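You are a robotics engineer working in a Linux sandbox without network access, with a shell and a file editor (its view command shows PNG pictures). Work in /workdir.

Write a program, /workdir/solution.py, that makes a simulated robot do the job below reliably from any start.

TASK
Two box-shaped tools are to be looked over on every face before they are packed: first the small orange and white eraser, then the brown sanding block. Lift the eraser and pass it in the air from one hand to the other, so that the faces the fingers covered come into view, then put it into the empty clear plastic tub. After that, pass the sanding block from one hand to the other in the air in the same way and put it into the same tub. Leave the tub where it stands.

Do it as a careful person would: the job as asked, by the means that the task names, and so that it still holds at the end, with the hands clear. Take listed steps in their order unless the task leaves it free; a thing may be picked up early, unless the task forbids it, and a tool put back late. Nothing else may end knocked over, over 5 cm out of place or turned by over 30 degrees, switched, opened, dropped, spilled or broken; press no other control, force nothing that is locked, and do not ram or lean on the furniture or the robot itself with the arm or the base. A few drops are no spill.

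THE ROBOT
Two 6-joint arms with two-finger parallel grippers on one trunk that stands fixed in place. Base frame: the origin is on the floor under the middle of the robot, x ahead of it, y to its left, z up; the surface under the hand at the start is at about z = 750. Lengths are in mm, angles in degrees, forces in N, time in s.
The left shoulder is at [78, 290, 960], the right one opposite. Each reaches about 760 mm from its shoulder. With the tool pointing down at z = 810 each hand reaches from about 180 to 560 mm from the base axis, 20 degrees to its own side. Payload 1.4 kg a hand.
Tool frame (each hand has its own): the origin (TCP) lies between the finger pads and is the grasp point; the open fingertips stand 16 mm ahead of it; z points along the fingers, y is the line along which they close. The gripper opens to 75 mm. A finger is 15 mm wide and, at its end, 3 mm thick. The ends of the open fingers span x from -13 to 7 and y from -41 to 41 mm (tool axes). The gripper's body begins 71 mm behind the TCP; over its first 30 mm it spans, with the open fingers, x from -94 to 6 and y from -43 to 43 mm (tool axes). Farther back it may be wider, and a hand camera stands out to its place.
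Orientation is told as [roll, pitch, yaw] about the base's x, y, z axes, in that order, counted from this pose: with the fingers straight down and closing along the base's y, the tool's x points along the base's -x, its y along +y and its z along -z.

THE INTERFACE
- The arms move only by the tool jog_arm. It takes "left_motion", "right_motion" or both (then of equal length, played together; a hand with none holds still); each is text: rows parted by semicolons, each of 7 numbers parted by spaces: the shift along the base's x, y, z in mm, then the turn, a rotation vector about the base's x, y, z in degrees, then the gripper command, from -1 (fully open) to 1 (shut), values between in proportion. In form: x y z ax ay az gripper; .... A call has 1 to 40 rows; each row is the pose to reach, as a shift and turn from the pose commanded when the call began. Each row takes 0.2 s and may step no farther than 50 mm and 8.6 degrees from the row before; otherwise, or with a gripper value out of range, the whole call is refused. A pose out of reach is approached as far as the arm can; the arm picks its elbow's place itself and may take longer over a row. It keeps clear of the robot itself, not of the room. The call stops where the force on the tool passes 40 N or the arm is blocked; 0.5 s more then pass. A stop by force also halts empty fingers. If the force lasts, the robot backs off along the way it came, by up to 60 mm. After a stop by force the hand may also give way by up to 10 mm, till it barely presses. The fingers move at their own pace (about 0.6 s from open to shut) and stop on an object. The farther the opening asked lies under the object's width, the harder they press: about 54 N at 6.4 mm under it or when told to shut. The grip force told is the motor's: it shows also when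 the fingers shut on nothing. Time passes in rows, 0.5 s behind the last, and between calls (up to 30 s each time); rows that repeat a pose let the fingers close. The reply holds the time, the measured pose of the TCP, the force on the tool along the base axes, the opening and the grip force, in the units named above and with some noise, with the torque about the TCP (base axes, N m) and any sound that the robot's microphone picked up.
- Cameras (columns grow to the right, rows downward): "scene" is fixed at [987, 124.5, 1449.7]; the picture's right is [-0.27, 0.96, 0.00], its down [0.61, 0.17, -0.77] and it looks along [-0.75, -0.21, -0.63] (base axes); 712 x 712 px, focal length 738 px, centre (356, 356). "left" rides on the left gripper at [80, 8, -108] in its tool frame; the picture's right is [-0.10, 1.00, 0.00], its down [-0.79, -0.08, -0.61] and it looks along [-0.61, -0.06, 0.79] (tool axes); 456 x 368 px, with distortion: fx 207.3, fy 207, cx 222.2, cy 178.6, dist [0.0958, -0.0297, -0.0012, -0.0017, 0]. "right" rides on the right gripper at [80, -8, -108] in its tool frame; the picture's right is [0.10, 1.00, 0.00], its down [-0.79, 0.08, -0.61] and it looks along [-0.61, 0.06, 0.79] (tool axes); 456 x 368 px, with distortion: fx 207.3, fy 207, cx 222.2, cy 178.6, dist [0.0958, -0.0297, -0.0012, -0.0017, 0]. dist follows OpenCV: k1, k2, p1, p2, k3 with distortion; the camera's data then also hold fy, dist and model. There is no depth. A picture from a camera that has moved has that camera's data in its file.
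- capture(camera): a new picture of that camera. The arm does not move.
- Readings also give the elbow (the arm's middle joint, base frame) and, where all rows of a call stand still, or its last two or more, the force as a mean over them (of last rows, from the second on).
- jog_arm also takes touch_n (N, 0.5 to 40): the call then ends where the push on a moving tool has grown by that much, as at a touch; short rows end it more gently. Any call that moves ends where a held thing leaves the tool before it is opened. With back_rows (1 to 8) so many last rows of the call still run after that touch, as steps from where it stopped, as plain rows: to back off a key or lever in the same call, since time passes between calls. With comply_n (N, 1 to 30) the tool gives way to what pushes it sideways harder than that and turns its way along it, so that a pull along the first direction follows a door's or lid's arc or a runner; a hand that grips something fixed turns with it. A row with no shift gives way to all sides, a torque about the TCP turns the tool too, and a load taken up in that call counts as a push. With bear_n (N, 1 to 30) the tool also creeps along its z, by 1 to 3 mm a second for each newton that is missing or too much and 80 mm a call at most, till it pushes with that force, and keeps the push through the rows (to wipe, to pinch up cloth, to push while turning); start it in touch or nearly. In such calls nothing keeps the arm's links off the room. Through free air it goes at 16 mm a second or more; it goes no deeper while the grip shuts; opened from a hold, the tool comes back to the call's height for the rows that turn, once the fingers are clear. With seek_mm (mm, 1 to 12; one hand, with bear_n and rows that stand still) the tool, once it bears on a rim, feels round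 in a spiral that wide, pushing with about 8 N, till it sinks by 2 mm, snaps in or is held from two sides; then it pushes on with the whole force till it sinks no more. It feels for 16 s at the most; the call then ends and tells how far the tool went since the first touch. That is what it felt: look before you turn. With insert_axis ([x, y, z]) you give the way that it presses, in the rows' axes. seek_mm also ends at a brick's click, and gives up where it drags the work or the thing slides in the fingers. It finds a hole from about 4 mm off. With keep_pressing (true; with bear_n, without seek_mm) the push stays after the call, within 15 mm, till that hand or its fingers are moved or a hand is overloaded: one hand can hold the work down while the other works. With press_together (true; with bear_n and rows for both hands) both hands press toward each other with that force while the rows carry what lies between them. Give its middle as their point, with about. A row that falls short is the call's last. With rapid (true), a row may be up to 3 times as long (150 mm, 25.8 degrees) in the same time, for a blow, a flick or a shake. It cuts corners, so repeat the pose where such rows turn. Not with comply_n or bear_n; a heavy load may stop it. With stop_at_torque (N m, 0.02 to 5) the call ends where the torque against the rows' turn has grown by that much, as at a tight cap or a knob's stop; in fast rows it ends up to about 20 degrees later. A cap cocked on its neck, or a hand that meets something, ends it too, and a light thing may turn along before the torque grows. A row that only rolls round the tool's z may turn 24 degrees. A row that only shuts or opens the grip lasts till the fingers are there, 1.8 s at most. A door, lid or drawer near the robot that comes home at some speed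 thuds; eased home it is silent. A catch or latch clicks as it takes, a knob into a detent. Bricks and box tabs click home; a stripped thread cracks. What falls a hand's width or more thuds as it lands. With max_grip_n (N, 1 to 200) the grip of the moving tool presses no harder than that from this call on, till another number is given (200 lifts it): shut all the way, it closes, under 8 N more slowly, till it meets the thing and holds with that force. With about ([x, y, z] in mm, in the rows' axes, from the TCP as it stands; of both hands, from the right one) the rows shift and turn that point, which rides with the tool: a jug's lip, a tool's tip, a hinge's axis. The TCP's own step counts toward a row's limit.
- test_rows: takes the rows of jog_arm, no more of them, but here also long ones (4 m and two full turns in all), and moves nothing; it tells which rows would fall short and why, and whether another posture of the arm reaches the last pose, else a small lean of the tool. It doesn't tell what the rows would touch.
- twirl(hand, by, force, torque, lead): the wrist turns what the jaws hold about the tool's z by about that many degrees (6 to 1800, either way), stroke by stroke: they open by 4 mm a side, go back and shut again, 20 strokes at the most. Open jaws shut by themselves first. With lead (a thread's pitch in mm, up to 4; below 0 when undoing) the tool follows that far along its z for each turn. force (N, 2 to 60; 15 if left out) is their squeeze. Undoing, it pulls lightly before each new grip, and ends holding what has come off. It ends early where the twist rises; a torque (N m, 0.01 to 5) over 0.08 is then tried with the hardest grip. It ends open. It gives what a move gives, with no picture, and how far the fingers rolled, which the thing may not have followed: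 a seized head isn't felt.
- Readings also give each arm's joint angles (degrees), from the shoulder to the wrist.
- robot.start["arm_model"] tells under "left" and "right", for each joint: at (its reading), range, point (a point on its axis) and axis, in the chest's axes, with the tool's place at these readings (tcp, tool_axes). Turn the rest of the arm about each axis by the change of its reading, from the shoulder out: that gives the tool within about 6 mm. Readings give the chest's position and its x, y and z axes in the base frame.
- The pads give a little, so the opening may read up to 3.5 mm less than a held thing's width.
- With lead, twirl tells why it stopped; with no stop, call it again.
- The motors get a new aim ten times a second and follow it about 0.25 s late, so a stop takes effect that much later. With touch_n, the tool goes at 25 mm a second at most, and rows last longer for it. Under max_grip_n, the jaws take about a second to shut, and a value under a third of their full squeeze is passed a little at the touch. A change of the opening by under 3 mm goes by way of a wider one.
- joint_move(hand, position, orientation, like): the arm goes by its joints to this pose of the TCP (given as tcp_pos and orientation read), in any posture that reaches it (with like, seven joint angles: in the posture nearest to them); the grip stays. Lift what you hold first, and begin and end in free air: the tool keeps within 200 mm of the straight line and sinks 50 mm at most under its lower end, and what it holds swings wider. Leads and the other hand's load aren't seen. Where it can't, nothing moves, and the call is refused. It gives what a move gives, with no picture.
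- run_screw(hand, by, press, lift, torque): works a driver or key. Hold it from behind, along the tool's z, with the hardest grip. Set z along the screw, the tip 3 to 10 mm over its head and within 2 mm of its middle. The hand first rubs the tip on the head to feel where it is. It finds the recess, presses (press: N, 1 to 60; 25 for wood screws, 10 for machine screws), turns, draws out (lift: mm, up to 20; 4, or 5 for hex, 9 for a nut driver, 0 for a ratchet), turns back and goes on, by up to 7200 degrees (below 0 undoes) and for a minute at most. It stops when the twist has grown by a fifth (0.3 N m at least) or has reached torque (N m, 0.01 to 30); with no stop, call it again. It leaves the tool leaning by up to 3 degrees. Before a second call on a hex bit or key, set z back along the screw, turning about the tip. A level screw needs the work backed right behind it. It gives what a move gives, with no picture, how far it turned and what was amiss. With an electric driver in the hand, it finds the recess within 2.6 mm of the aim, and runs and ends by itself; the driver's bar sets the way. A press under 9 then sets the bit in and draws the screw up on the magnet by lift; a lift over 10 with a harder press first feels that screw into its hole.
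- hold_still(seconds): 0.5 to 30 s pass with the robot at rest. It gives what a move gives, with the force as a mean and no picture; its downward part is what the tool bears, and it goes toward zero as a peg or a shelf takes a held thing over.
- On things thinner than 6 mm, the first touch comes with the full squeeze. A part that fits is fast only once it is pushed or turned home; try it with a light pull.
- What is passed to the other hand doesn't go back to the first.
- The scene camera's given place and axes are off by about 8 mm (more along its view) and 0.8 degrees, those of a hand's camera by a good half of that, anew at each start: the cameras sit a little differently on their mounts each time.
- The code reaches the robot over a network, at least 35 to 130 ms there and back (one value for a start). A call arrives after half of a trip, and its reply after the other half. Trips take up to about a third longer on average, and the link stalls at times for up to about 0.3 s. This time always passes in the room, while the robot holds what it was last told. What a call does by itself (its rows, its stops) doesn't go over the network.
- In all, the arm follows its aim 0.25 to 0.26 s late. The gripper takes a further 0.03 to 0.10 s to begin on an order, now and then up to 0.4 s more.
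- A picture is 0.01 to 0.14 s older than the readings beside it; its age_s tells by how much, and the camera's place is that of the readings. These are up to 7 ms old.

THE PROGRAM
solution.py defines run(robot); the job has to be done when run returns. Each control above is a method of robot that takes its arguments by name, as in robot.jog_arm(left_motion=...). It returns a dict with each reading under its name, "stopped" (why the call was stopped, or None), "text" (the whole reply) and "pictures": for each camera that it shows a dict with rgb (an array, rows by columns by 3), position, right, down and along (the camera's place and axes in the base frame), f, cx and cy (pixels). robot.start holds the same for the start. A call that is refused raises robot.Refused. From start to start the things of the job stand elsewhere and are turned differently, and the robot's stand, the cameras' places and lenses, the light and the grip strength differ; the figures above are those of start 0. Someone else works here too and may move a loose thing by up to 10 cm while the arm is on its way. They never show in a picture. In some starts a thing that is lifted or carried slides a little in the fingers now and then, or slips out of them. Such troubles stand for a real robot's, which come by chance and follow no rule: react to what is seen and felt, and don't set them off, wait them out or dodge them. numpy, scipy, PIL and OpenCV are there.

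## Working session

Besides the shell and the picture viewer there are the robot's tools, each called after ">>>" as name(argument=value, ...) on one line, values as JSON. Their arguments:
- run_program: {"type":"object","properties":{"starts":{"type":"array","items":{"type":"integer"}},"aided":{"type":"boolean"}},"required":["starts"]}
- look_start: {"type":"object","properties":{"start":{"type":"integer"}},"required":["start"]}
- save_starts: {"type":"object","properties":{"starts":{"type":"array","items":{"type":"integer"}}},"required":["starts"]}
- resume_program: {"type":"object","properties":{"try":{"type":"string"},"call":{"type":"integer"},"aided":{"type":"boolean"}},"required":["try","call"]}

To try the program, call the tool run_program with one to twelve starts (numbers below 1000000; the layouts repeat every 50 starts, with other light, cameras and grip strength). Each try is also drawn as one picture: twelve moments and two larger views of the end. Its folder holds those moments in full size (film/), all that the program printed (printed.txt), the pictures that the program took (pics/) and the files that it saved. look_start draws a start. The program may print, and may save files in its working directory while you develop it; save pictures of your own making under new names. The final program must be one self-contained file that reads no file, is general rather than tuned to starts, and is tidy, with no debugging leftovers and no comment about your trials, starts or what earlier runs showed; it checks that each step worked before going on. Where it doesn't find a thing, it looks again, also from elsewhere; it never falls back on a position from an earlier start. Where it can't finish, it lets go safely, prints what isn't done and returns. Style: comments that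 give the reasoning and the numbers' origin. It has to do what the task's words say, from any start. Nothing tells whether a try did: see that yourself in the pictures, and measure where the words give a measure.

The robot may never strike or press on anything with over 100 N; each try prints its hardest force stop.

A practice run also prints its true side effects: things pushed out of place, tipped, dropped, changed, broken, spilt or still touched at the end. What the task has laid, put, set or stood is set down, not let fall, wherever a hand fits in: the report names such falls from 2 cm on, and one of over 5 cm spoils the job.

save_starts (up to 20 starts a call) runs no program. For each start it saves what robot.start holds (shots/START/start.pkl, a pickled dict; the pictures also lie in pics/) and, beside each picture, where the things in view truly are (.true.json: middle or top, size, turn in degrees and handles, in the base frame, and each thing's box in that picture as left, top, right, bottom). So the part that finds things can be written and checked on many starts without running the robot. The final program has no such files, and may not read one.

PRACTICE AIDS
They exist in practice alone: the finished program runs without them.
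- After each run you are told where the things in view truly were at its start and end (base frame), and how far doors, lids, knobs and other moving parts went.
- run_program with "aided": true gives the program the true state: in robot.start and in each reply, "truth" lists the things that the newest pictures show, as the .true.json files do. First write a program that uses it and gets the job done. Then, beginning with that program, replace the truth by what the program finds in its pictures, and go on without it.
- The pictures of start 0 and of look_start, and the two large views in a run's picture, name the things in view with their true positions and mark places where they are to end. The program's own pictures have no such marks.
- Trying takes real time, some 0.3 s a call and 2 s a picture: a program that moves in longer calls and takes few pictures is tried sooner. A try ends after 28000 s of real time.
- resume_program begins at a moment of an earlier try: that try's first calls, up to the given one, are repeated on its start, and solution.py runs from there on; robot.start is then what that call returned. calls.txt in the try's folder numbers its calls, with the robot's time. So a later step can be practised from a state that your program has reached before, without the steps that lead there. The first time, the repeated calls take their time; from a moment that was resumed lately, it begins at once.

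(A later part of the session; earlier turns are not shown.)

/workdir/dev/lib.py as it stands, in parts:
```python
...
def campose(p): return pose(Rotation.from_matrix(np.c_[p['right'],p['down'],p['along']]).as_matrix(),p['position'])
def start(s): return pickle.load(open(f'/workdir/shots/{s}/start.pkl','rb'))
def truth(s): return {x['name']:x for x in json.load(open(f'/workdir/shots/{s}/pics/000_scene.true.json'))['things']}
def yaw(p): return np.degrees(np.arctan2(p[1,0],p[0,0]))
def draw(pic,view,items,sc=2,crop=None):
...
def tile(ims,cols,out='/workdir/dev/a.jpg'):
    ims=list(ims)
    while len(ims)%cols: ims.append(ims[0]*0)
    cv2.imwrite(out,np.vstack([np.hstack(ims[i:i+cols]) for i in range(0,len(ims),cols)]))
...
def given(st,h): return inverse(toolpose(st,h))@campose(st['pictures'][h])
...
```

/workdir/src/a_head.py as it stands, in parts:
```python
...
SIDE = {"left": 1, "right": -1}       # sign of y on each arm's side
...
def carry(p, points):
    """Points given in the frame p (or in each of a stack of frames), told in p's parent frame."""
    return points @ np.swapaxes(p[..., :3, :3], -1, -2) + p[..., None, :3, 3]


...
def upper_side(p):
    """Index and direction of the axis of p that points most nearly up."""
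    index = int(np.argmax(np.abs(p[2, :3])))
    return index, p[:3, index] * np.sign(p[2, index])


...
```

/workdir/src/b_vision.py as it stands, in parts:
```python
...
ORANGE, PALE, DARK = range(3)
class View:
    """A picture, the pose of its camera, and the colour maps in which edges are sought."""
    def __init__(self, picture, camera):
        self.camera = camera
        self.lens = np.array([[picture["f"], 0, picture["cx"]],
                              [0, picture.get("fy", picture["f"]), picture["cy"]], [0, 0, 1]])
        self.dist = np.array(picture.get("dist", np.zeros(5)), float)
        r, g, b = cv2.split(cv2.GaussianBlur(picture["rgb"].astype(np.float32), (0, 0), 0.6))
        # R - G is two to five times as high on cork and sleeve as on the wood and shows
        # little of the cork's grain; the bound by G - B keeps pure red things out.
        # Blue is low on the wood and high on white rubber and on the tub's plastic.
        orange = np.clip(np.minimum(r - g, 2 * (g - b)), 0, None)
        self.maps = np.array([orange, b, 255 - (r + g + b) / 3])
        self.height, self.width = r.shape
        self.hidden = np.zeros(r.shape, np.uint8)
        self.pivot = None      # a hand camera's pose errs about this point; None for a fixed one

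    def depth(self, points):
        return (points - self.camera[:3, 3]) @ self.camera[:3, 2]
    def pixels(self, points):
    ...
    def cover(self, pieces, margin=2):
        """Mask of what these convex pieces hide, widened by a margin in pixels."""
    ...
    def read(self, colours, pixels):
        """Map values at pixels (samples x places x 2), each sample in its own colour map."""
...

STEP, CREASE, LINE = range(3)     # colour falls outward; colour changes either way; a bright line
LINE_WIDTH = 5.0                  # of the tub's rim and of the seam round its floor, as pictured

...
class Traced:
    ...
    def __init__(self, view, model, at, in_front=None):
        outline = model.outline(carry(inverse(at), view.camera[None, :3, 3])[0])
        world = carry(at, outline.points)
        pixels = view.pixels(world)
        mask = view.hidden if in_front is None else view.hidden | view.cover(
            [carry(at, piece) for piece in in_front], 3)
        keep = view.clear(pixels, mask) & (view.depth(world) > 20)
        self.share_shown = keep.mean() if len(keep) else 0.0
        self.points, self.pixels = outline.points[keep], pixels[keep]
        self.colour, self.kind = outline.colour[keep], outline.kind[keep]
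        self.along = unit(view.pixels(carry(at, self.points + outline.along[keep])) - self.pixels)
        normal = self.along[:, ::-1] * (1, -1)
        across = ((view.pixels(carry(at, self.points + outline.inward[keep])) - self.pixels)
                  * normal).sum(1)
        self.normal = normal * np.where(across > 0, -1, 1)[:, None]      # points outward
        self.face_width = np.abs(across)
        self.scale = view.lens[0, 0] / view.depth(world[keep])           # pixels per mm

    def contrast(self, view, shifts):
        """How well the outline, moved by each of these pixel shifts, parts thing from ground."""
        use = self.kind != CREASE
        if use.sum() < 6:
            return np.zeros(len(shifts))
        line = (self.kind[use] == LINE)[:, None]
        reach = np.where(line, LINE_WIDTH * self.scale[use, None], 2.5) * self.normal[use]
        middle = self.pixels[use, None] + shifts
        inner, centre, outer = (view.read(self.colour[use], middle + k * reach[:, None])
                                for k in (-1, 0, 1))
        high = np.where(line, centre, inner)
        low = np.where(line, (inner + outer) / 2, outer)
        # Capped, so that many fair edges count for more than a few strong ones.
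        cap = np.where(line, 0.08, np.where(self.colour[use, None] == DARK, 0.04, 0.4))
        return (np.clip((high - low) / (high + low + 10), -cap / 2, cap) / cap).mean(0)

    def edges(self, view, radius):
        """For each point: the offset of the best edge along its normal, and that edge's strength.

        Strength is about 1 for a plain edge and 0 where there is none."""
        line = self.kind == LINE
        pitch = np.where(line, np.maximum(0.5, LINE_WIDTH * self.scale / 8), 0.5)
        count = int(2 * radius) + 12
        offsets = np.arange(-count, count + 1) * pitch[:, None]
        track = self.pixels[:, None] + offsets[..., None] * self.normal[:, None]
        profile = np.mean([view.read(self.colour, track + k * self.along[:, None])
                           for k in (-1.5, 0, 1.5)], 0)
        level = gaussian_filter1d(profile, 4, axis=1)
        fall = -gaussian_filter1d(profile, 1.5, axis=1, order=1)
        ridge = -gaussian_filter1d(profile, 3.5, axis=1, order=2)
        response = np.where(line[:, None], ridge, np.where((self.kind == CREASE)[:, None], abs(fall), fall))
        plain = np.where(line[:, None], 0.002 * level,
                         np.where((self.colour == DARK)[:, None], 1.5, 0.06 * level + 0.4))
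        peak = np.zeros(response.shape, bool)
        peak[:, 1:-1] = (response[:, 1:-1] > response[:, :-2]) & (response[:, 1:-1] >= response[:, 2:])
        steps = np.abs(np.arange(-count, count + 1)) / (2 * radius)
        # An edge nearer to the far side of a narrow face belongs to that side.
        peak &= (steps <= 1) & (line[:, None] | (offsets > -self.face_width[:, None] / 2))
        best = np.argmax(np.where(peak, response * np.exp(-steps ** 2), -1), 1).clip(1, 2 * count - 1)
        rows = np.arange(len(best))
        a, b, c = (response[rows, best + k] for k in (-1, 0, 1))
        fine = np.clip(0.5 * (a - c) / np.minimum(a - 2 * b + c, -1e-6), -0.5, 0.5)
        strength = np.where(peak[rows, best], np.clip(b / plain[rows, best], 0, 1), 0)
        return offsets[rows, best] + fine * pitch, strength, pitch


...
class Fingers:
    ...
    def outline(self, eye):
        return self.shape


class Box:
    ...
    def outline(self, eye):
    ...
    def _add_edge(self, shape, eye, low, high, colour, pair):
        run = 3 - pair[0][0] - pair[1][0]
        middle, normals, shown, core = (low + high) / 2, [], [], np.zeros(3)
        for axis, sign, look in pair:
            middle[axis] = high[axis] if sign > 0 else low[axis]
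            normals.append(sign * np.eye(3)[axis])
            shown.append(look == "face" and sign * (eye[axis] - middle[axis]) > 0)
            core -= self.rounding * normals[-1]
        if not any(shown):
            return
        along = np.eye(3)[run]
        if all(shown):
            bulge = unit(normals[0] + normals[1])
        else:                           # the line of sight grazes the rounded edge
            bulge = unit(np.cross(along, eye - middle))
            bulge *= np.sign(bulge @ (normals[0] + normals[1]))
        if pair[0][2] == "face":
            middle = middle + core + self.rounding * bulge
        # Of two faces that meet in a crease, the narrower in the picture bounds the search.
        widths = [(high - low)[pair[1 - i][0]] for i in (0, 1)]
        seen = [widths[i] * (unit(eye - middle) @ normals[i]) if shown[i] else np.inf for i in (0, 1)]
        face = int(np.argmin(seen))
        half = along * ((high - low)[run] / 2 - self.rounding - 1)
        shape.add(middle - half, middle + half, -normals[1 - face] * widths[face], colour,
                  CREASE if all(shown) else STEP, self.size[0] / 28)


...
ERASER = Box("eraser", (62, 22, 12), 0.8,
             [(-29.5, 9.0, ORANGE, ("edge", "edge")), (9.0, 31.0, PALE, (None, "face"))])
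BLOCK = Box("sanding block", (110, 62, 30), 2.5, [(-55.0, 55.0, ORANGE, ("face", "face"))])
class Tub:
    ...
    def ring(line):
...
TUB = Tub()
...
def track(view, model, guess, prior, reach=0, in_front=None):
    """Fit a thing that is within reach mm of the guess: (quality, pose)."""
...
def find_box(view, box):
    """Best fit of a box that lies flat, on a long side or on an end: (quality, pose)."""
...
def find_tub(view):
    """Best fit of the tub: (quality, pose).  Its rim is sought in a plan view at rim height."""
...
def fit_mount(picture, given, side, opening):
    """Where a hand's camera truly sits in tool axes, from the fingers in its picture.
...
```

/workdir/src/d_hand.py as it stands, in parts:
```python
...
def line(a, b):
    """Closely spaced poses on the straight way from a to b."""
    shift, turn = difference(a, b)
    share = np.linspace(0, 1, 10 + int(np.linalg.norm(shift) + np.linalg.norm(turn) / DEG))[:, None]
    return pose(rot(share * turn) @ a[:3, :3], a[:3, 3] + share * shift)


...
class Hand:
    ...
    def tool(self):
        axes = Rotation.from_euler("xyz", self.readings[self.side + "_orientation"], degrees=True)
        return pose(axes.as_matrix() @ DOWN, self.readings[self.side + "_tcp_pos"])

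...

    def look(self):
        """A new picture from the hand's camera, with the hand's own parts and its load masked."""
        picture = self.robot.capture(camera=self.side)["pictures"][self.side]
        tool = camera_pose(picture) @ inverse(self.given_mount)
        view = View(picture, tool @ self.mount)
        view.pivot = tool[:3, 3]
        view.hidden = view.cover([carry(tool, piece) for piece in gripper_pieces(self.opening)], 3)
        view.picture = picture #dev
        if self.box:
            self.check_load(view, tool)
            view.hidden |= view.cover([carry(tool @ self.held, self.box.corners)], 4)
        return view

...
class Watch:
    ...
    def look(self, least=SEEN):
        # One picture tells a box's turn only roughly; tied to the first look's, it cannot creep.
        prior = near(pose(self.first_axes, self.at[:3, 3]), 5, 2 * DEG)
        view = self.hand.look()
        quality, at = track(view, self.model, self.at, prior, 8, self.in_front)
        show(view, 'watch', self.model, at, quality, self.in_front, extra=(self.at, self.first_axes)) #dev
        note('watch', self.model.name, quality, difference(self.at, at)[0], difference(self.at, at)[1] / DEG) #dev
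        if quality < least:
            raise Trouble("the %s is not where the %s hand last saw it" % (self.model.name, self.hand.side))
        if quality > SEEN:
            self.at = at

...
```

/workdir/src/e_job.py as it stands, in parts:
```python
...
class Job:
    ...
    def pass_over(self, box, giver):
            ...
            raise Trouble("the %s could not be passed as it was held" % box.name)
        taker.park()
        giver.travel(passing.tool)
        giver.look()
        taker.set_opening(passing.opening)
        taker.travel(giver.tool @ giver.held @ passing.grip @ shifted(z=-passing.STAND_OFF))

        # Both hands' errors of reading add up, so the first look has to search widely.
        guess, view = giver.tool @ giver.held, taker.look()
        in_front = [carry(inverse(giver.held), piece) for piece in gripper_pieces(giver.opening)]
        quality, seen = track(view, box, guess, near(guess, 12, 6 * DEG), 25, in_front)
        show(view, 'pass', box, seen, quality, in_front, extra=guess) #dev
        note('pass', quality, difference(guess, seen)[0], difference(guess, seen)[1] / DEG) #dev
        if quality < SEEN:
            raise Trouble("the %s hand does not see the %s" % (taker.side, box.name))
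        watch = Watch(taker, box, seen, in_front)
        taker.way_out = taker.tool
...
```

View /workdir/dev/a.jpg

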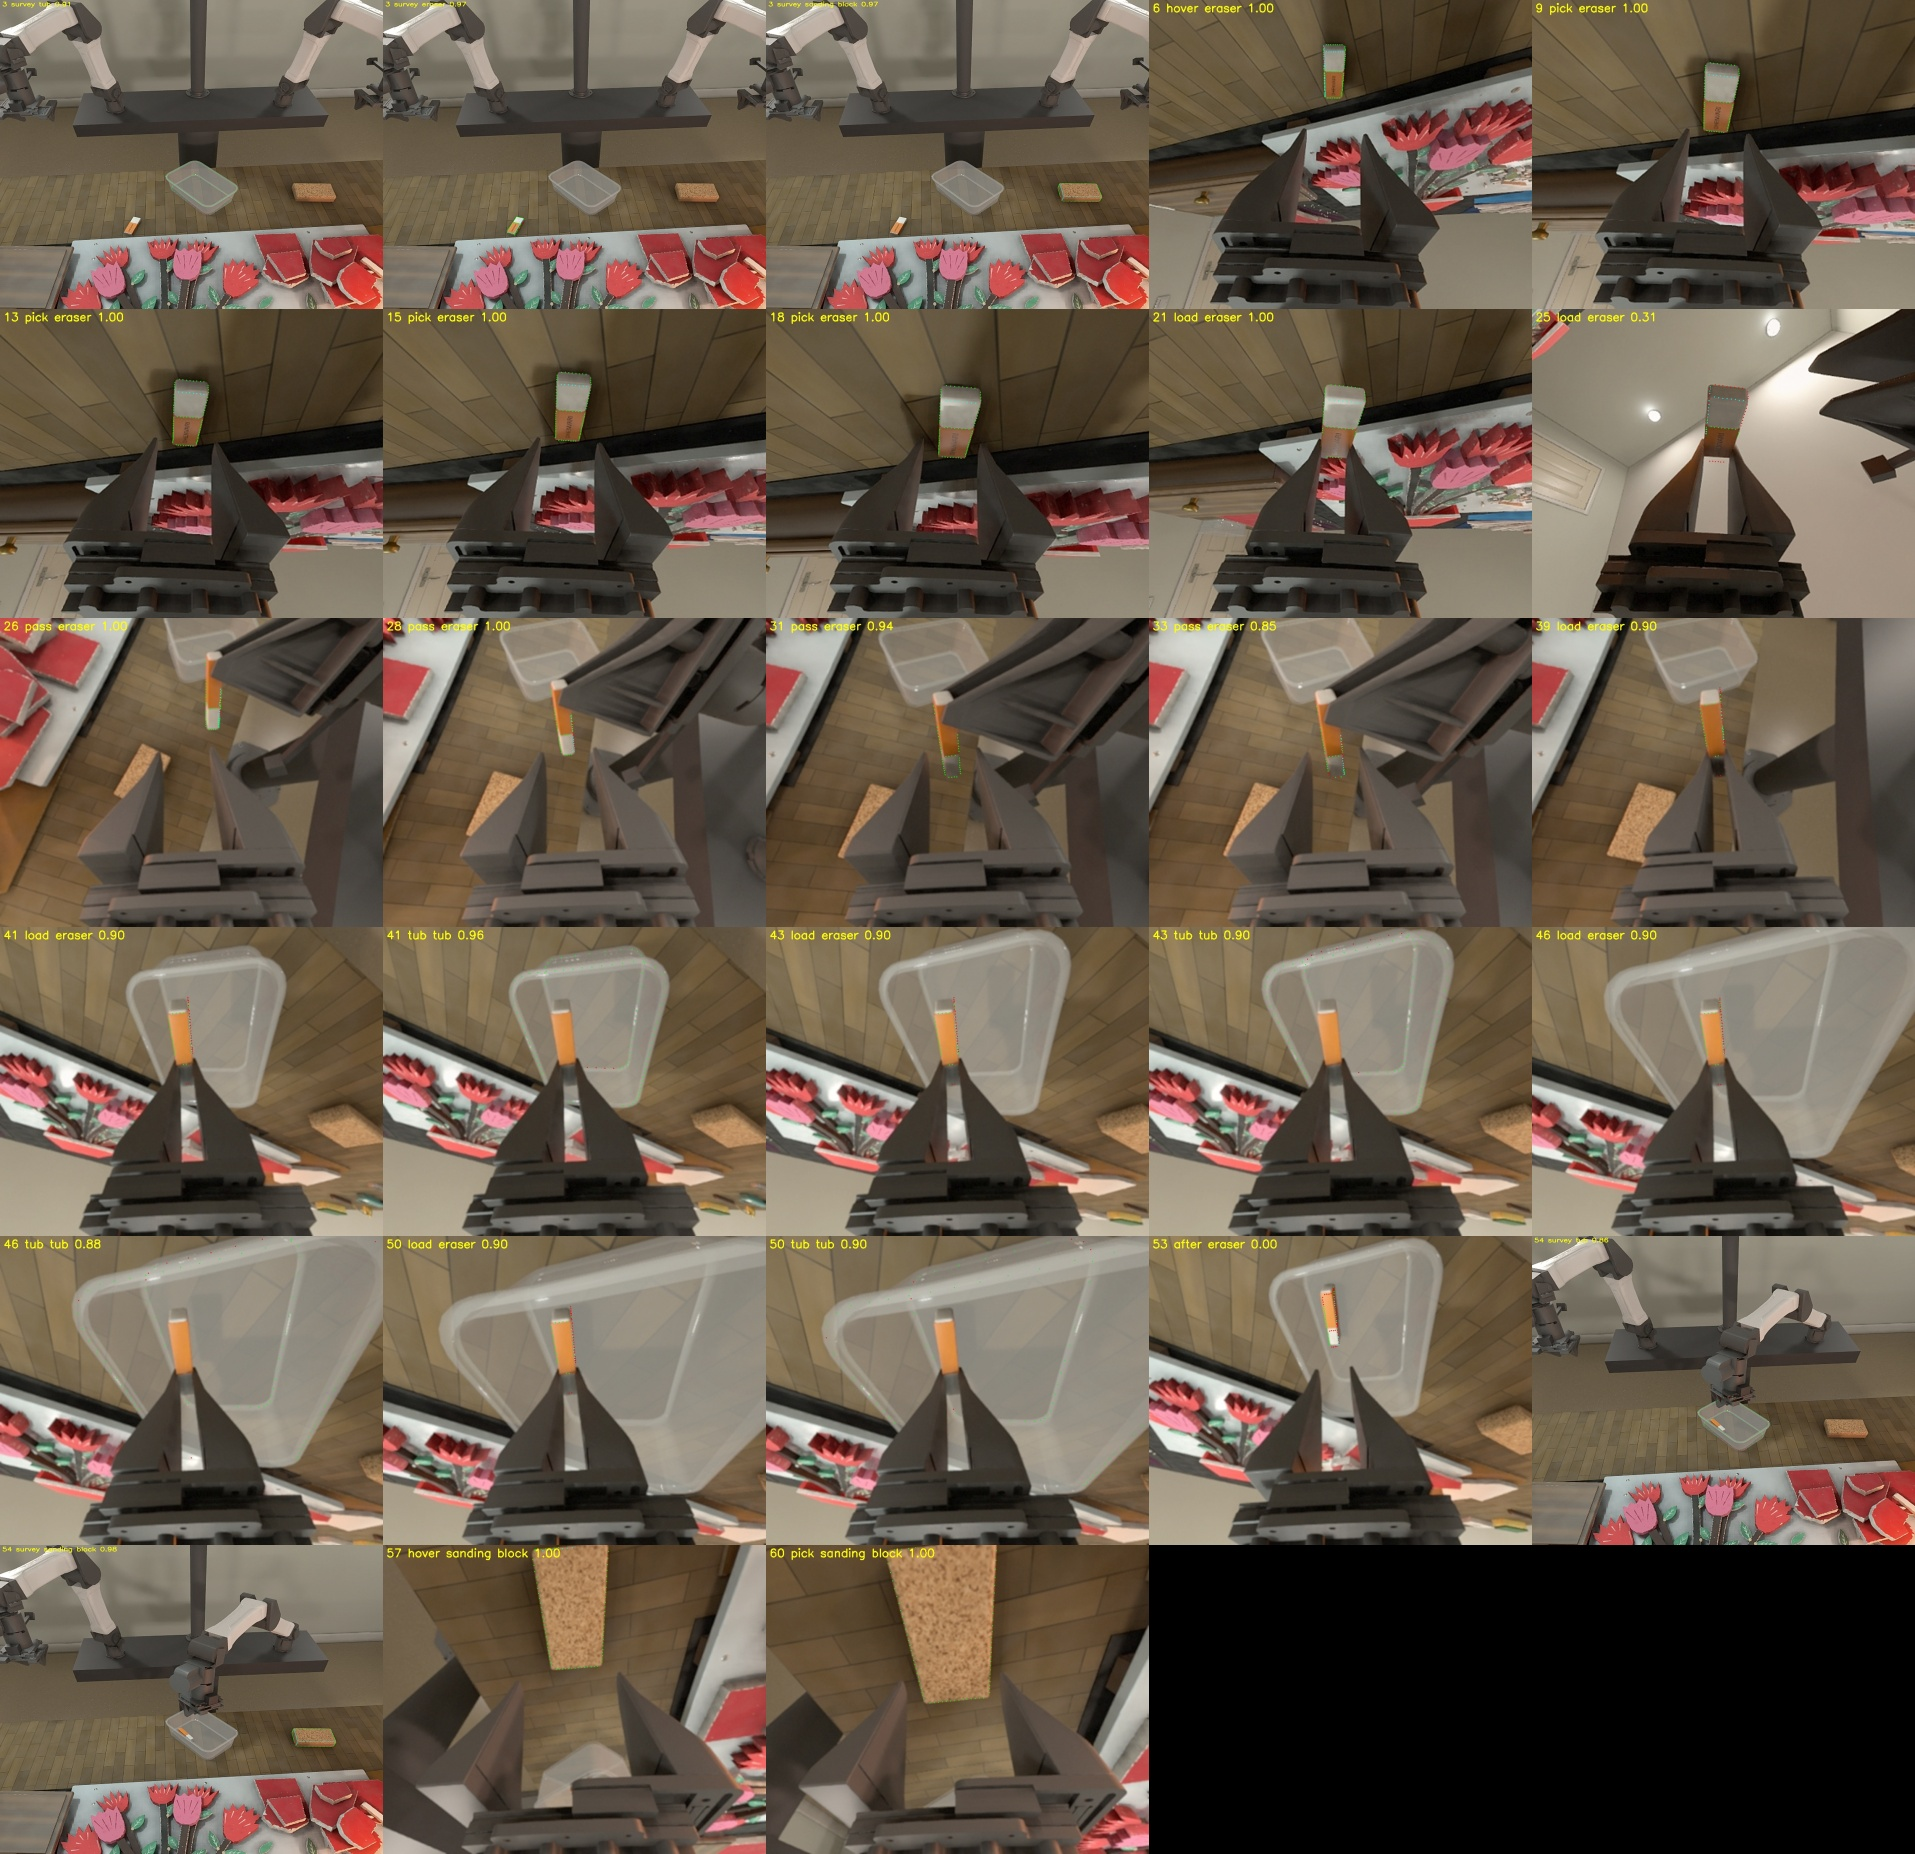

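```bash
cd /workdir && cat dev/t_scene.py dev/t_mount.py; python3 - <<'E'
p='src/b_vision.py'; s=open(p).read()
s=s.replace('''STEP, CREASE, LINE = range(3)     # colour falls outward; colour changes either way; a bright line
''','''# Kinds of edge: the colour falls outward; it rises or falls (white rubber is darker than the
# ceiling); the same between two faces, where it may not show at all; a thin bright line.
STEP, EITHER, CREASE, LINE = range(4)
''')
s=s.replace('''        return (np.clip((high - low) / (high + low + 10), -cap / 2, cap) / cap).mean(0)''','''        step = np.where((self.kind[use] == EITHER)[:, None], np.abs(high - low), high - low)
        return (np.clip(step / (high + low + 10), -cap / 2, cap) / cap).mean(0)''')
s=s.replace('''        response = np.where(line[:, None], ridge, np.where((self.kind == CREASE)[:, None], abs(fall), fall))''','''        response = np.where(line[:, None], ridge, np.where((self.kind == STEP)[:, None], fall, abs(fall)))''')
s=s.replace('''                  CREASE if all(shown) else STEP, self.size[0] / 28)''','''                  CREASE if all(shown) else EITHER if colour == PALE else STEP, self.size[0] / 28)''')
open(p,'w').write(s)
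E
```

```text
from lib import *
for s in range(40):
    st=start(s); T=truth(s); pic=st['pictures']['scene']; v=View(pic,campose(pic)); row=[]; t0=time.time()
    for n,f in (('eraser',lambda:find_box(v,ERASER)),('sanding block',lambda:find_box(v,BLOCK)),('scrap tub',lambda:find_tub(v))):
        q,at=f()
        if at is None: row.append('NONE'); continue
        c=np.array(T[n]['centre'])-(0,0,35*(n=='scrap tub'))
        row.append('%.2f %4.0f%4.0f%4.0f y%5.1f u%d'%(q,*(at[:3,3]-c),(yaw(at)-T[n]['yaw']+90)%180-90,upper_side(at)[0]))
    print('%2d'%s,' | '.join(row),'%.1fs'%(time.time()-t0))
from lib import *
D={'left':[],'right':[]}; Q=[]
for s in range(40):
    st=start(s)
    for h in D:
        g=given(st,h); q,m=fit_mount(st['pictures'][h],g,h,st[h+'_opening']); d,r=difference(g,m); D[h].append(np.r_[d,r/DEG]); Q.append(q)
        if s in (0,1,3,7,9,17,25,37):
            log=pickle.load(open(f'../runs/005_start{s}/log.pkl','rb')); pic=[r['pictures'][h] for t,r in log if t=='cal' and h in r['pictures']][0]
            q2,m2=fit_mount(pic,g,h,75); print(s,h,'%.2f %.2f'%(q,q2),difference(g,m2)[0],difference(g,m2)[1]/DEG,'tcp diff',(m@inverse(m2))[:3,3])
np.set_printoptions(precision=2)
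for h in D: print(h,np.mean(D[h],0),np.std(D[h],0),abs(np.array(D[h])).max(0))
print(np.sort(Q)[:10])
```

```bash
cd /workdir/dev && cat > t_false.py <<'E'
from lib import *
import sys
for s in range(int(sys.argv[1]),int(sys.argv[2])):
    st=start(s); T=truth(s); pic=st['pictures']['scene']; v=View(pic,campose(pic)); row=[]; t0=time.time()
    for n,f,m in (('eraser',lambda:find_box(v,ERASER),ERASER),('sanding block',lambda:find_box(v,BLOCK),BLOCK),('scrap tub',lambda:find_tub(v),TUB)):
        v.hidden[:]=0
        q,at=f()
        if at is None: row.append('NONE'); continue
        c=np.array(T[n]['centre'])-(0,0,35*(n=='scrap tub'))
        v.hidden=v.cover([carry(at,m.corners if m is not TUB else np.vstack([TUB.ring(TUB.RIM),TUB.ring(TUB.SEAM)]))],5)
        q2,at2=f()
        row.append('%.2f %4.0f%4.0f%4.0f y%5.1f u%d false %.2f'%(q,*(at[:3,3]-c),(yaw(at)-T[n]['yaw']+90)%180-90,upper_side(at)[0],q2))
    print('%2d'%s,' | '.join(row),'%.1fs'%(time.time()-t0),' '.join('%.2f'%fit_mount(st['pictures'][h],given(st,h),h,st[h+'_opening'])[0] for h in SIDE))
E
(OMP_NUM_THREADS=1 python3 t_false.py 0 20 > /tmp/o1 & OMP_NUM_THREADS=1 python3 t_false.py 20 40 > /tmp/o2; wait); cat /tmp/o1 /tmp/o2
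```

```text
 0 0.99    1   6  -6 y  0.4 u2 false 0.60 | 1.00   -3   4 -10 y  0.0 u2 false 0.85 | 0.95    0   5  -7 y -0.2 u2 false 0.58 10.0s 0.86 0.81
 1 1.00   -3   1 -10 y  1.4 u2 false 0.56 | 0.99   -5   7 -17 y -1.3 u2 false 0.39 | 0.90   -3  -2  -5 y  0.6 u2 false 0.62 11.0s 0.78 0.80
 2 1.00    0   7  -3 y  0.5 u2 false 0.67 | 0.99   -9   9 -13 y -0.0 u2 false 0.36 | 0.96   -3   6  -5 y -0.3 u2 false 0.68 11.2s 0.84 0.93
 3 0.97   -9   1  -7 y -2.1 u2 false 0.65 | 0.97  -10   7  -5 y -1.1 u2 false 0.41 | 0.92   -5   3   1 y -0.3 u2 false 0.54 13.8s 0.88 0.87
 4 1.00    0   7   6 y  1.4 u2 false 0.67 | 1.00   -7  13   3 y -0.5 u2 false 0.47 | 0.99    3   7  11 y  0.2 u2 false 0.62 17.2s 0.92 0.91
 5 0.87    7  11   2 y -1.0 u2 false 0.39 | 1.00   -3   0  -6 y  0.1 u2 false 0.33 | 0.95    3   6   0 y  0.3 u2 false 0.56 11.5s 0.88 0.92
 6 0.96   11 -17   3 y  0.6 u2 false 0.73 | 1.00   10 -12  -4 y  0.2 u2 false 0.38 | 0.94   13 -14   5 y -0.1 u2 false 0.63 13.8s 0.90 0.82
 7 1.00  -12  -4   5 y -0.7 u2 false 0.62 | 1.00  -22  -2   0 y  0.7 u2 false 0.30 | 0.86  -16  -4   2 y  0.2 u2 false 0.65 6.6s 0.86 0.88
 8 0.99  -11 -18  14 y -0.9 u2 false 0.49 | 1.00  -12  -8  17 y  0.1 u2 false 0.57 | 0.98  -11 -10  22 y  0.4 u2 false 0.62 15.4s 0.83 0.87
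 9 1.00   13  19  -6 y  0.3 u2 false 0.60 | 1.00   12  18  -4 y -0.8 u2 false 0.47 | 0.98   14  19  -4 y -0.2 u2 false 0.61 11.0s 0.69 0.81
10 0.84   14  -4 -11 y -1.2 u2 false 0.69 | 1.00    6   2 -17 y -0.1 u2 false 0.46 | 0.92   15  -1  -7 y  0.8 u2 false 0.54 21.0s 0.82 0.95
11 0.99   -7 -19  -1 y -1.7 u2 false 0.76 | 1.00  -19 -17 -19 y -0.1 u2 false 0.49 | 0.92  -12 -21  -8 y  0.4 u2 false 0.56 14.9s 0.88 0.93
12 0.91   -7  10   0 y  1.6 u2 false 0.84 | 0.96  -17  13 -11 y -1.4 u2 false 0.49 | 0.86  -10   9  -4 y -0.3 u2 false 0.62 14.9s 0.88 0.91
13 0.99   -6 -11   1 y  1.9 u2 false 0.65 | 1.00  -10  -4  -2 y  0.8 u2 false 0.55 | 0.95   -2 -10   5 y  0.9 u2 false 0.60 15.1s 0.83 0.86
14 0.94    4   2   5 y  0.0 u2 false 0.79 | 1.00    1   3  -5 y -0.6 u2 false 0.38 | 0.97    6   4   6 y  0.2 u2 false 0.59 15.1s 0.82 0.87
15 1.00   -6   5   2 y -0.1 u2 false 0.73 | 0.94  -11   5  -7 y -0.3 u2 false 0.38 | 0.89   -7   4  -1 y -0.2 u2 false 0.52 19.8s 0.76 0.81
16 0.99   -2  20  -5 y -0.1 u2 false 0.81 | 0.98    3  22   1 y -0.7 u2 false 0.78 | 0.93    4  18   5 y -0.8 u2 false 0.48 17.5s 0.80 0.82
17 1.00   -9  -1  -8 y  0.5 u2 false 0.79 | 1.00  -13   0 -10 y -0.2 u2 false 0.41 | 0.95  -12   3  -4 y  0.0 u2 false 0.46 20.5s 0.80 0.83
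18 1.00    4   4  -7 y  0.0 u2 false 0.98 | 0.97  -11   5 -17 y -1.3 u2 false 0.51 | 0.90   -2   2 -10 y  1.0 u2 false 0.55 20.9s 0.82 0.82
19 1.00    4  13   4 y  0.0 u2 false 0.66 | 1.00    4  16   5 y -0.3 u2 false 0.39 | 0.94    9  15  11 y -0.6 u2 false 0.63 16.2s 0.91 0.90
20 1.00   -6   8  -5 y -0.4 u2 false 0.78 | 1.00   -9  14 -12 y -0.6 u2 false 0.43 | 0.92   -4   8  -4 y  0.1 u2 false 0.54 9.0s 0.95 0.90
21 1.00    6   2   5 y -1.5 u2 false 0.93 | 1.00    5   5  -3 y -0.4 u2 false 0.46 | 0.95   10   6   7 y -0.7 u2 false 0.52 8.5s 0.80 0.93
22 1.00   13   1   5 y -0.8 u2 false 0.67 | 0.97    8   8   1 y  0.3 u2 false 0.38 | 0.94   14   2   7 y  0.2 u2 false 0.54 8.4s 0.88 0.89
23 0.91   -2  -2  14 y -1.1 u2 false 0.48 | 1.00    3   3  19 y -0.5 u2 false 0.51 | 0.87   -0   0  20 y  0.0 u2 false 0.56 9.7s 0.91 0.75
24 0.99    6  10  -2 y  1.2 u2 false 0.80 | 0.88    7  20  -3 y -0.9 u2 false 0.51 | 0.89   10  11   1 y  0.0 u2 false 0.57 15.0s 0.84 0.78
25 0.92    5   5  -4 y -1.3 u2 false 0.55 | 1.00    6   9  -4 y -0.6 u2 false 0.42 | 0.98    8   7   3 y -0.2 u2 false 0.63 12.3s 0.86 0.93
26 1.00    0   7   9 y -0.4 u2 false 0.36 | 0.95    0  16   8 y -0.4 u2 false 0.54 | 0.96    0   5  14 y -0.2 u2 false 0.69 14.8s 0.78 0.91
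27 0.80  -15  10   8 y -1.2 u2 false 0.62 | 1.00  -14  12   6 y -0.8 u2 false 0.25 | 0.99  -12  12  13 y -0.6 u2 false 0.60 5.7s 0.85 0.87
28 0.75  178  85   7 y  8.9 u1 false 0.64 | 1.00  -12  -0  -1 y  0.1 u2 false 0.60 | 0.91   -6  -4   8 y -0.4 u2 false 0.42 19.2s 0.76 0.78
29 0.90    1  -1   1 y  1.1 u2 false 0.74 | 0.94  -28   3 -18 y  0.7 u2 false 0.43 | 0.88  -12  -3  -7 y  0.4 u2 false 0.50 20.2s 0.85 0.85
30 0.97    8  -7   1 y  0.0 u2 false 0.76 | 1.00   -3 -11 -13 y  0.2 u2 false 0.55 | 0.96    2 -10  -5 y  0.1 u2 false 0.54 16.3s 0.80 0.89
31 0.99    5  11 -15 y -0.5 u2 false 0.68 | 0.94   -3  16 -18 y -0.7 u2 false 0.39 | 0.90    3  11 -16 y  0.1 u2 false 0.62 20.7s 0.81 0.81
32 1.00  -20 -23   4 y -1.2 u2 false 0.52 | 0.98  -18 -22  -2 y -0.9 u2 false 0.44 | 0.93  -18 -21   5 y -1.1 u2 false 0.58 15.1s 0.91 0.88
33 1.00   13 -11   2 y  0.5 u2 false 0.70 | 1.00   18   0  -5 y -0.9 u2 false 0.90 | 0.92   15 -12   7 y -0.4 u2 false 0.67 11.0s 0.87 0.88
34 1.00    1   1  -9 y  1.0 u2 false 0.77 | 0.96  -10   4 -13 y  0.2 u2 false 0.56 | 0.87    0   1  -8 y  0.3 u2 false 0.64 19.3s 0.78 0.87
35 0.99   -3 -11   2 y -0.8 u2 false 0.59 | 0.99   -3 -10  -5 y  0.1 u2 false 0.61 | 0.95   -3  -7   3 y -0.2 u2 false 0.57 14.7s 0.86 0.87
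36 0.95    0   4  -1 y  1.4 u2 false 0.67 | 1.00   -7   5 -12 y  0.3 u2 false 0.53 | 0.88   -3   2  -7 y  0.1 u2 false 0.51 20.4s 0.81 0.82
37 1.00    3  -5  -5 y -1.6 u2 false 0.84 | 0.99    0  -5  -9 y  0.4 u2 false 0.77 | 0.93   -1  -7  -6 y  0.4 u2 false 0.59 17.0s 0.91 0.88
38 0.94   -3  10   3 y  0.2 u2 false 0.54 | 0.97   -0  15   3 y  0.1 u2 false 0.56 | 0.90   -2   7   7 y -0.9 u2 false 0.68 10.5s 0.82 0.83
39 1.00    9   1  12 y -0.6 u2 false 0.55 | 1.00   -5  -3   3 y  0.4 u2 false 0.40 | 0.96    0  -3   7 y  0.2 u2 false 0.62 13.2s 0.87 0.89
```

```bash
cd /workdir && python3 - <<'E'
p='src/b_vision.py'; s=open(p).read()
s=s.replace('''# Kinds of edge: the colour falls outward; it rises or falls (white rubber is darker than the
# ceiling); the same between two faces, where it may not show at all; a thin bright line.
STEP, EITHER, CREASE, LINE = range(4)
''','''STEP, CREASE, LINE = range(3)     # colour falls outward; colour changes either way; a bright line
''')
s=s.replace('''np.where((self.kind[use] == EITHER)[:, None], np.abs(high - low), high - low)''','''np.where(self.either_way[use, None], np.abs(high - low), high - low)''')
s=s.replace('''np.where((self.kind == STEP)[:, None], fall, abs(fall)))''','''np.where(self.either_way[:, None], abs(fall), fall))''')
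s=s.replace('''CREASE if all(shown) else EITHER if colour == PALE else STEP,''','''CREASE if all(shown) else STEP,''')
s=s.replace('''        self.colour, self.kind = outline.colour[keep], outline.kind[keep]
''','''        self.colour, self.kind = outline.colour[keep], outline.kind[keep]
        # White rubber is paler than the table, but in the air it may be darker than what is behind it.
        self.either_way = (self.kind == CREASE) | (view.aloft & (self.colour == PALE) & (self.kind == STEP))
''')
s=s.replace('''        self.pivot = None      # a hand camera's pose errs about this point; None for a fixed one
''','''        self.pivot = None      # a hand camera's pose errs about this point; None for a fixed one
        self.aloft = False     # whether the box that is sought in it is held in the air
''')
open(p,'w').write(s)
p='src/d_hand.py'; s=open(p).read()
s=s.replace('''    def look(self):
        """A new picture from the hand's camera, with the hand's own parts and its load masked."""''','''    def look(self, aloft=False):
        """A new picture from the hand's camera, with the hand's own parts and its load masked."""''')
s=s.replace('''        view.pivot = tool[:3, 3]
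''','''        view.pivot, view.aloft = tool[:3, 3], aloft or self.box is not None
''')
s=s.replace('''        view = self.hand.look()
        quality, at = track(view, self.model, self.at, prior, 8, self.in_front)''','''        view = self.hand.look(aloft=self.in_front is not None)
        quality, at = track(view, self.model, self.at, prior, 8, self.in_front)''')
open(p,'w').write(s)
p='src/e_job.py'; s=open(p).read()
s=s.replace('''giver.tool @ giver.held, taker.look()''','''giver.tool @ giver.held, taker.look(aloft=True)''')
open(p,'w').write(s)
E
cd dev; (OMP_NUM_THREADS=1 python3 t_false.py 0 20 > /tmp/o1 & OMP_NUM_THREADS=1 python3 t_false.py 20 40 > /tmp/o2; wait); cat /tmp/o1 /tmp/o2 | cut -c1-100
```

```text
 0 0.98    1   6  -6 y  0.4 u2 false 0.62 | 1.00   -3   4 -10 y  0.0 u2 false 0.85 | 0.95    0   5  
 1 1.00   -3   1 -10 y  1.4 u2 false 0.51 | 0.99   -5   7 -17 y -1.3 u2 false 0.39 | 0.90   -3  -2  
 2 1.00    0   7  -3 y  0.5 u2 false 0.67 | 0.99   -9   9 -13 y -0.0 u2 false 0.36 | 0.96   -3   6  
 3 0.97   -9   1  -7 y -2.1 u2 false 0.68 | 0.97  -10   7  -5 y -1.1 u2 false 0.41 | 0.92   -5   3  
 4 1.00    0   7   6 y  1.4 u2 false 0.64 | 1.00   -7  13   3 y -0.5 u2 false 0.47 | 0.99    3   7  
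 5 0.87    6  11   2 y -0.9 u2 false 0.38 | 1.00   -3   0  -6 y  0.1 u2 false 0.33 | 0.95    3   6  
 6 0.94   11 -17   3 y  0.6 u2 false 0.73 | 1.00   10 -12  -4 y  0.2 u2 false 0.38 | 0.94   13 -14  
 7 1.00  -12  -4   5 y -0.7 u2 false 0.62 | 1.00  -22  -2   0 y  0.7 u2 false 0.30 | 0.86  -16  -4  
 8 0.99  -11 -18  14 y -0.9 u2 false 0.51 | 1.00  -12  -8  17 y  0.1 u2 false 0.57 | 0.98  -11 -10  
 9 1.00   13  19  -6 y  0.3 u2 false 0.52 | 1.00   12  18  -4 y -0.8 u2 false 0.47 | 0.98   14  19  
10 0.86   14  -4 -11 y -1.1 u2 false 0.69 | 1.00    6   2 -17 y -0.1 u2 false 0.46 | 0.92   15  -1  
11 0.99   -7 -19  -1 y -1.7 u2 false 0.75 | 1.00  -19 -17 -19 y -0.1 u2 false 0.49 | 0.92  -12 -21  
12 0.91   -7  10   0 y  1.6 u2 false 0.84 | 0.96  -17  13 -11 y -1.4 u2 false 0.49 | 0.86  -10   9  
13 0.99   -6 -11   1 y  1.9 u2 false 0.57 | 1.00  -10  -4  -2 y  0.8 u2 false 0.55 | 0.95   -2 -10  
14 0.94    4   2   5 y  0.0 u2 false 0.79 | 1.00    1   3  -5 y -0.6 u2 false 0.38 | 0.97    6   4  
15 1.00   -6   5   2 y -0.1 u2 false 0.70 | 0.94  -11   5  -7 y -0.3 u2 false 0.38 | 0.89   -7   4  
16 0.99   -2  20  -5 y -0.1 u2 false 0.78 | 0.98    3  22   1 y -0.7 u2 false 0.78 | 0.93    4  18  
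17 1.00   -9  -1  -8 y  0.5 u2 false 0.79 | 1.00  -13   0 -10 y -0.2 u2 false 0.41 | 0.95  -12   3  
18 1.00    4   4  -7 y  0.0 u2 false 0.98 | 0.97  -11   5 -17 y -1.3 u2 false 0.51 | 0.90   -2   2 -
19 1.00    4  13   4 y  0.0 u2 false 0.65 | 1.00    4  16   5 y -0.3 u2 false 0.39 | 0.94    9  15  
20 1.00   -6   8  -6 y -0.3 u2 false 0.78 | 1.00   -9  14 -12 y -0.6 u2 false 0.43 | 0.92   -4   8  
21 1.00    6   2   5 y -1.5 u2 false 0.93 | 1.00    5   5  -3 y -0.4 u2 false 0.46 | 0.95   10   6  
22 1.00   13   1   5 y -0.8 u2 false 0.67 | 0.97    8   8   1 y  0.3 u2 false 0.38 | 0.94   14   2  
23 0.92   -2  -2  14 y -1.1 u2 false 0.37 | 1.00    3   3  19 y -0.5 u2 false 0.51 | 0.87   -0   0  
24 0.99    7  10  -1 y  1.2 u2 false 0.71 | 0.88    7  20  -3 y -0.9 u2 false 0.51 | 0.89   10  11  
25 0.90    5   5  -4 y -1.3 u2 false 0.52 | 1.00    6   9  -4 y -0.6 u2 false 0.42 | 0.98    8   7  
26 1.00    0   7   9 y -0.4 u2 false 0.58 | 0.95    0  16   8 y -0.4 u2 false 0.54 | 0.96    0   5  
27 0.80  -15  10   8 y -1.2 u2 false 0.60 | 1.00  -14  12   6 y -0.8 u2 false 0.25 | 0.99  -12  12  
28 0.69  213  80  11 y  5.8 u1 false 0.64 | 1.00  -12  -0  -1 y  0.1 u2 false 0.60 | 0.91   -6  -4  
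29 0.89    1  -1   1 y  1.2 u2 false 0.68 | 0.94  -28   3 -18 y  0.7 u2 false 0.43 | 0.88  -12  -3  
30 0.97    8  -7   1 y  0.0 u2 false 0.76 | 1.00   -3 -11 -13 y  0.2 u2 false 0.55 | 0.96    2 -10  
31 0.97    4  11 -16 y -0.4 u2 false 0.60 | 0.94   -3  16 -18 y -0.7 u2 false 0.39 | 0.90    3  11 -
32 1.00  -20 -23   4 y -1.2 u2 false 0.43 | 0.98  -18 -22  -2 y -0.9 u2 false 0.44 | 0.93  -18 -21  
33 1.00   13 -11   2 y  0.5 u2 false 0.70 | 1.00   18   0  -5 y -0.9 u2 false 0.90 | 0.92   15 -12  
34 1.00    1   1  -9 y  1.0 u2 false 0.68 | 0.96  -10   4 -13 y  0.2 u2 false 0.56 | 0.87    0   1  
35 0.99   -3 -11   2 y -0.8 u2 false 0.59 | 0.99   -3 -10  -5 y  0.1 u2 false 0.61 | 0.95   -3  -7  
36 0.94    0   4  -1 y  1.4 u2 false 0.61 | 1.00   -7   5 -12 y  0.3 u2 false 0.53 | 0.88   -3   2  
37 1.00    3  -5  -5 y -1.6 u2 false 0.83 | 0.99    0  -5  -9 y  0.4 u2 false 0.77 | 0.93   -1  -7  
38 0.94   -3  10   3 y  0.2 u2 false 0.55 | 0.97   -0  15   3 y  0.1 u2 false 0.56 | 0.90   -2   7  
39 1.00    9   1  12 y -0.6 u2 false 0.52 | 1.00   -5  -3   3 y  0.4 u2 false 0.40 | 0.96    0  -3  
```

```bash
cd /workdir/dev && cat > t_false2.py <<'E'
from lib import *
ims=[]
for s,m in [(18,ERASER),(21,ERASER),(12,ERASER),(37,ERASER),(17,ERASER),(14,ERASER),(20,ERASER),(16,ERASER),(28,ERASER),(0,BLOCK),(33,BLOCK),(16,BLOCK)]:
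    st=start(s); T=truth(s); pic=st['pictures']['scene']; v=View(pic,campose(pic))
    q,at=find_box(v,m)
    if s!=28:
        v.hidden=v.cover([carry(at,m.corners)],5); q,at=find_box(v,m)
    print(s,m.name,q,at[:3,3],upper_side(at)[0],T[m.name]['centre'])
    im=draw(pic,v,[(m,at,None)],4); u,w=(v.pixels(at[:3,3])*4).astype(int)
    im=cv2.copyMakeBorder(im,200,200,200,200,0); ims.append(im[w:w+400,u:u+400].copy()); cv2.putText(ims[-1],'%d %.2f'%(s,q),(5,25),0,.8,(0,255,255),2)
tile(ims,4)
E
python3 t_false2.py
```

```text
18 eraser 0.976822 [ 625.5 -449.8  755.1] 2 [363.0, -291.0, 756.0]Traceback (most recent call last):
  File "/workdir/dev/t_false2.py", line 10, in <module>
    im=cv2.copyMakeBorder(im,200,200,200,200,0); ims.append(im[w:w+400,u:u+400].copy()); cv2.putText(ims[-1],'%d %.2f'%(s,q),(5,25),0,.8,(0,255,255),2)
                                                                                         ~~~~~~~~~~~^^^^^^^^^^^^^^^^^^^^^^^^^^^^^^^^^^^^^^^^^^^^^^^^^^^
cv2.error: OpenCV(4.12.0) :-1: error: (-5:Bad argument) in function 'putText'
> Overload resolution failed:
>  - Layout of the output array img is incompatible with cv::Mat
>  - Expected Ptr<cv::UMat> for argument 'img'
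```

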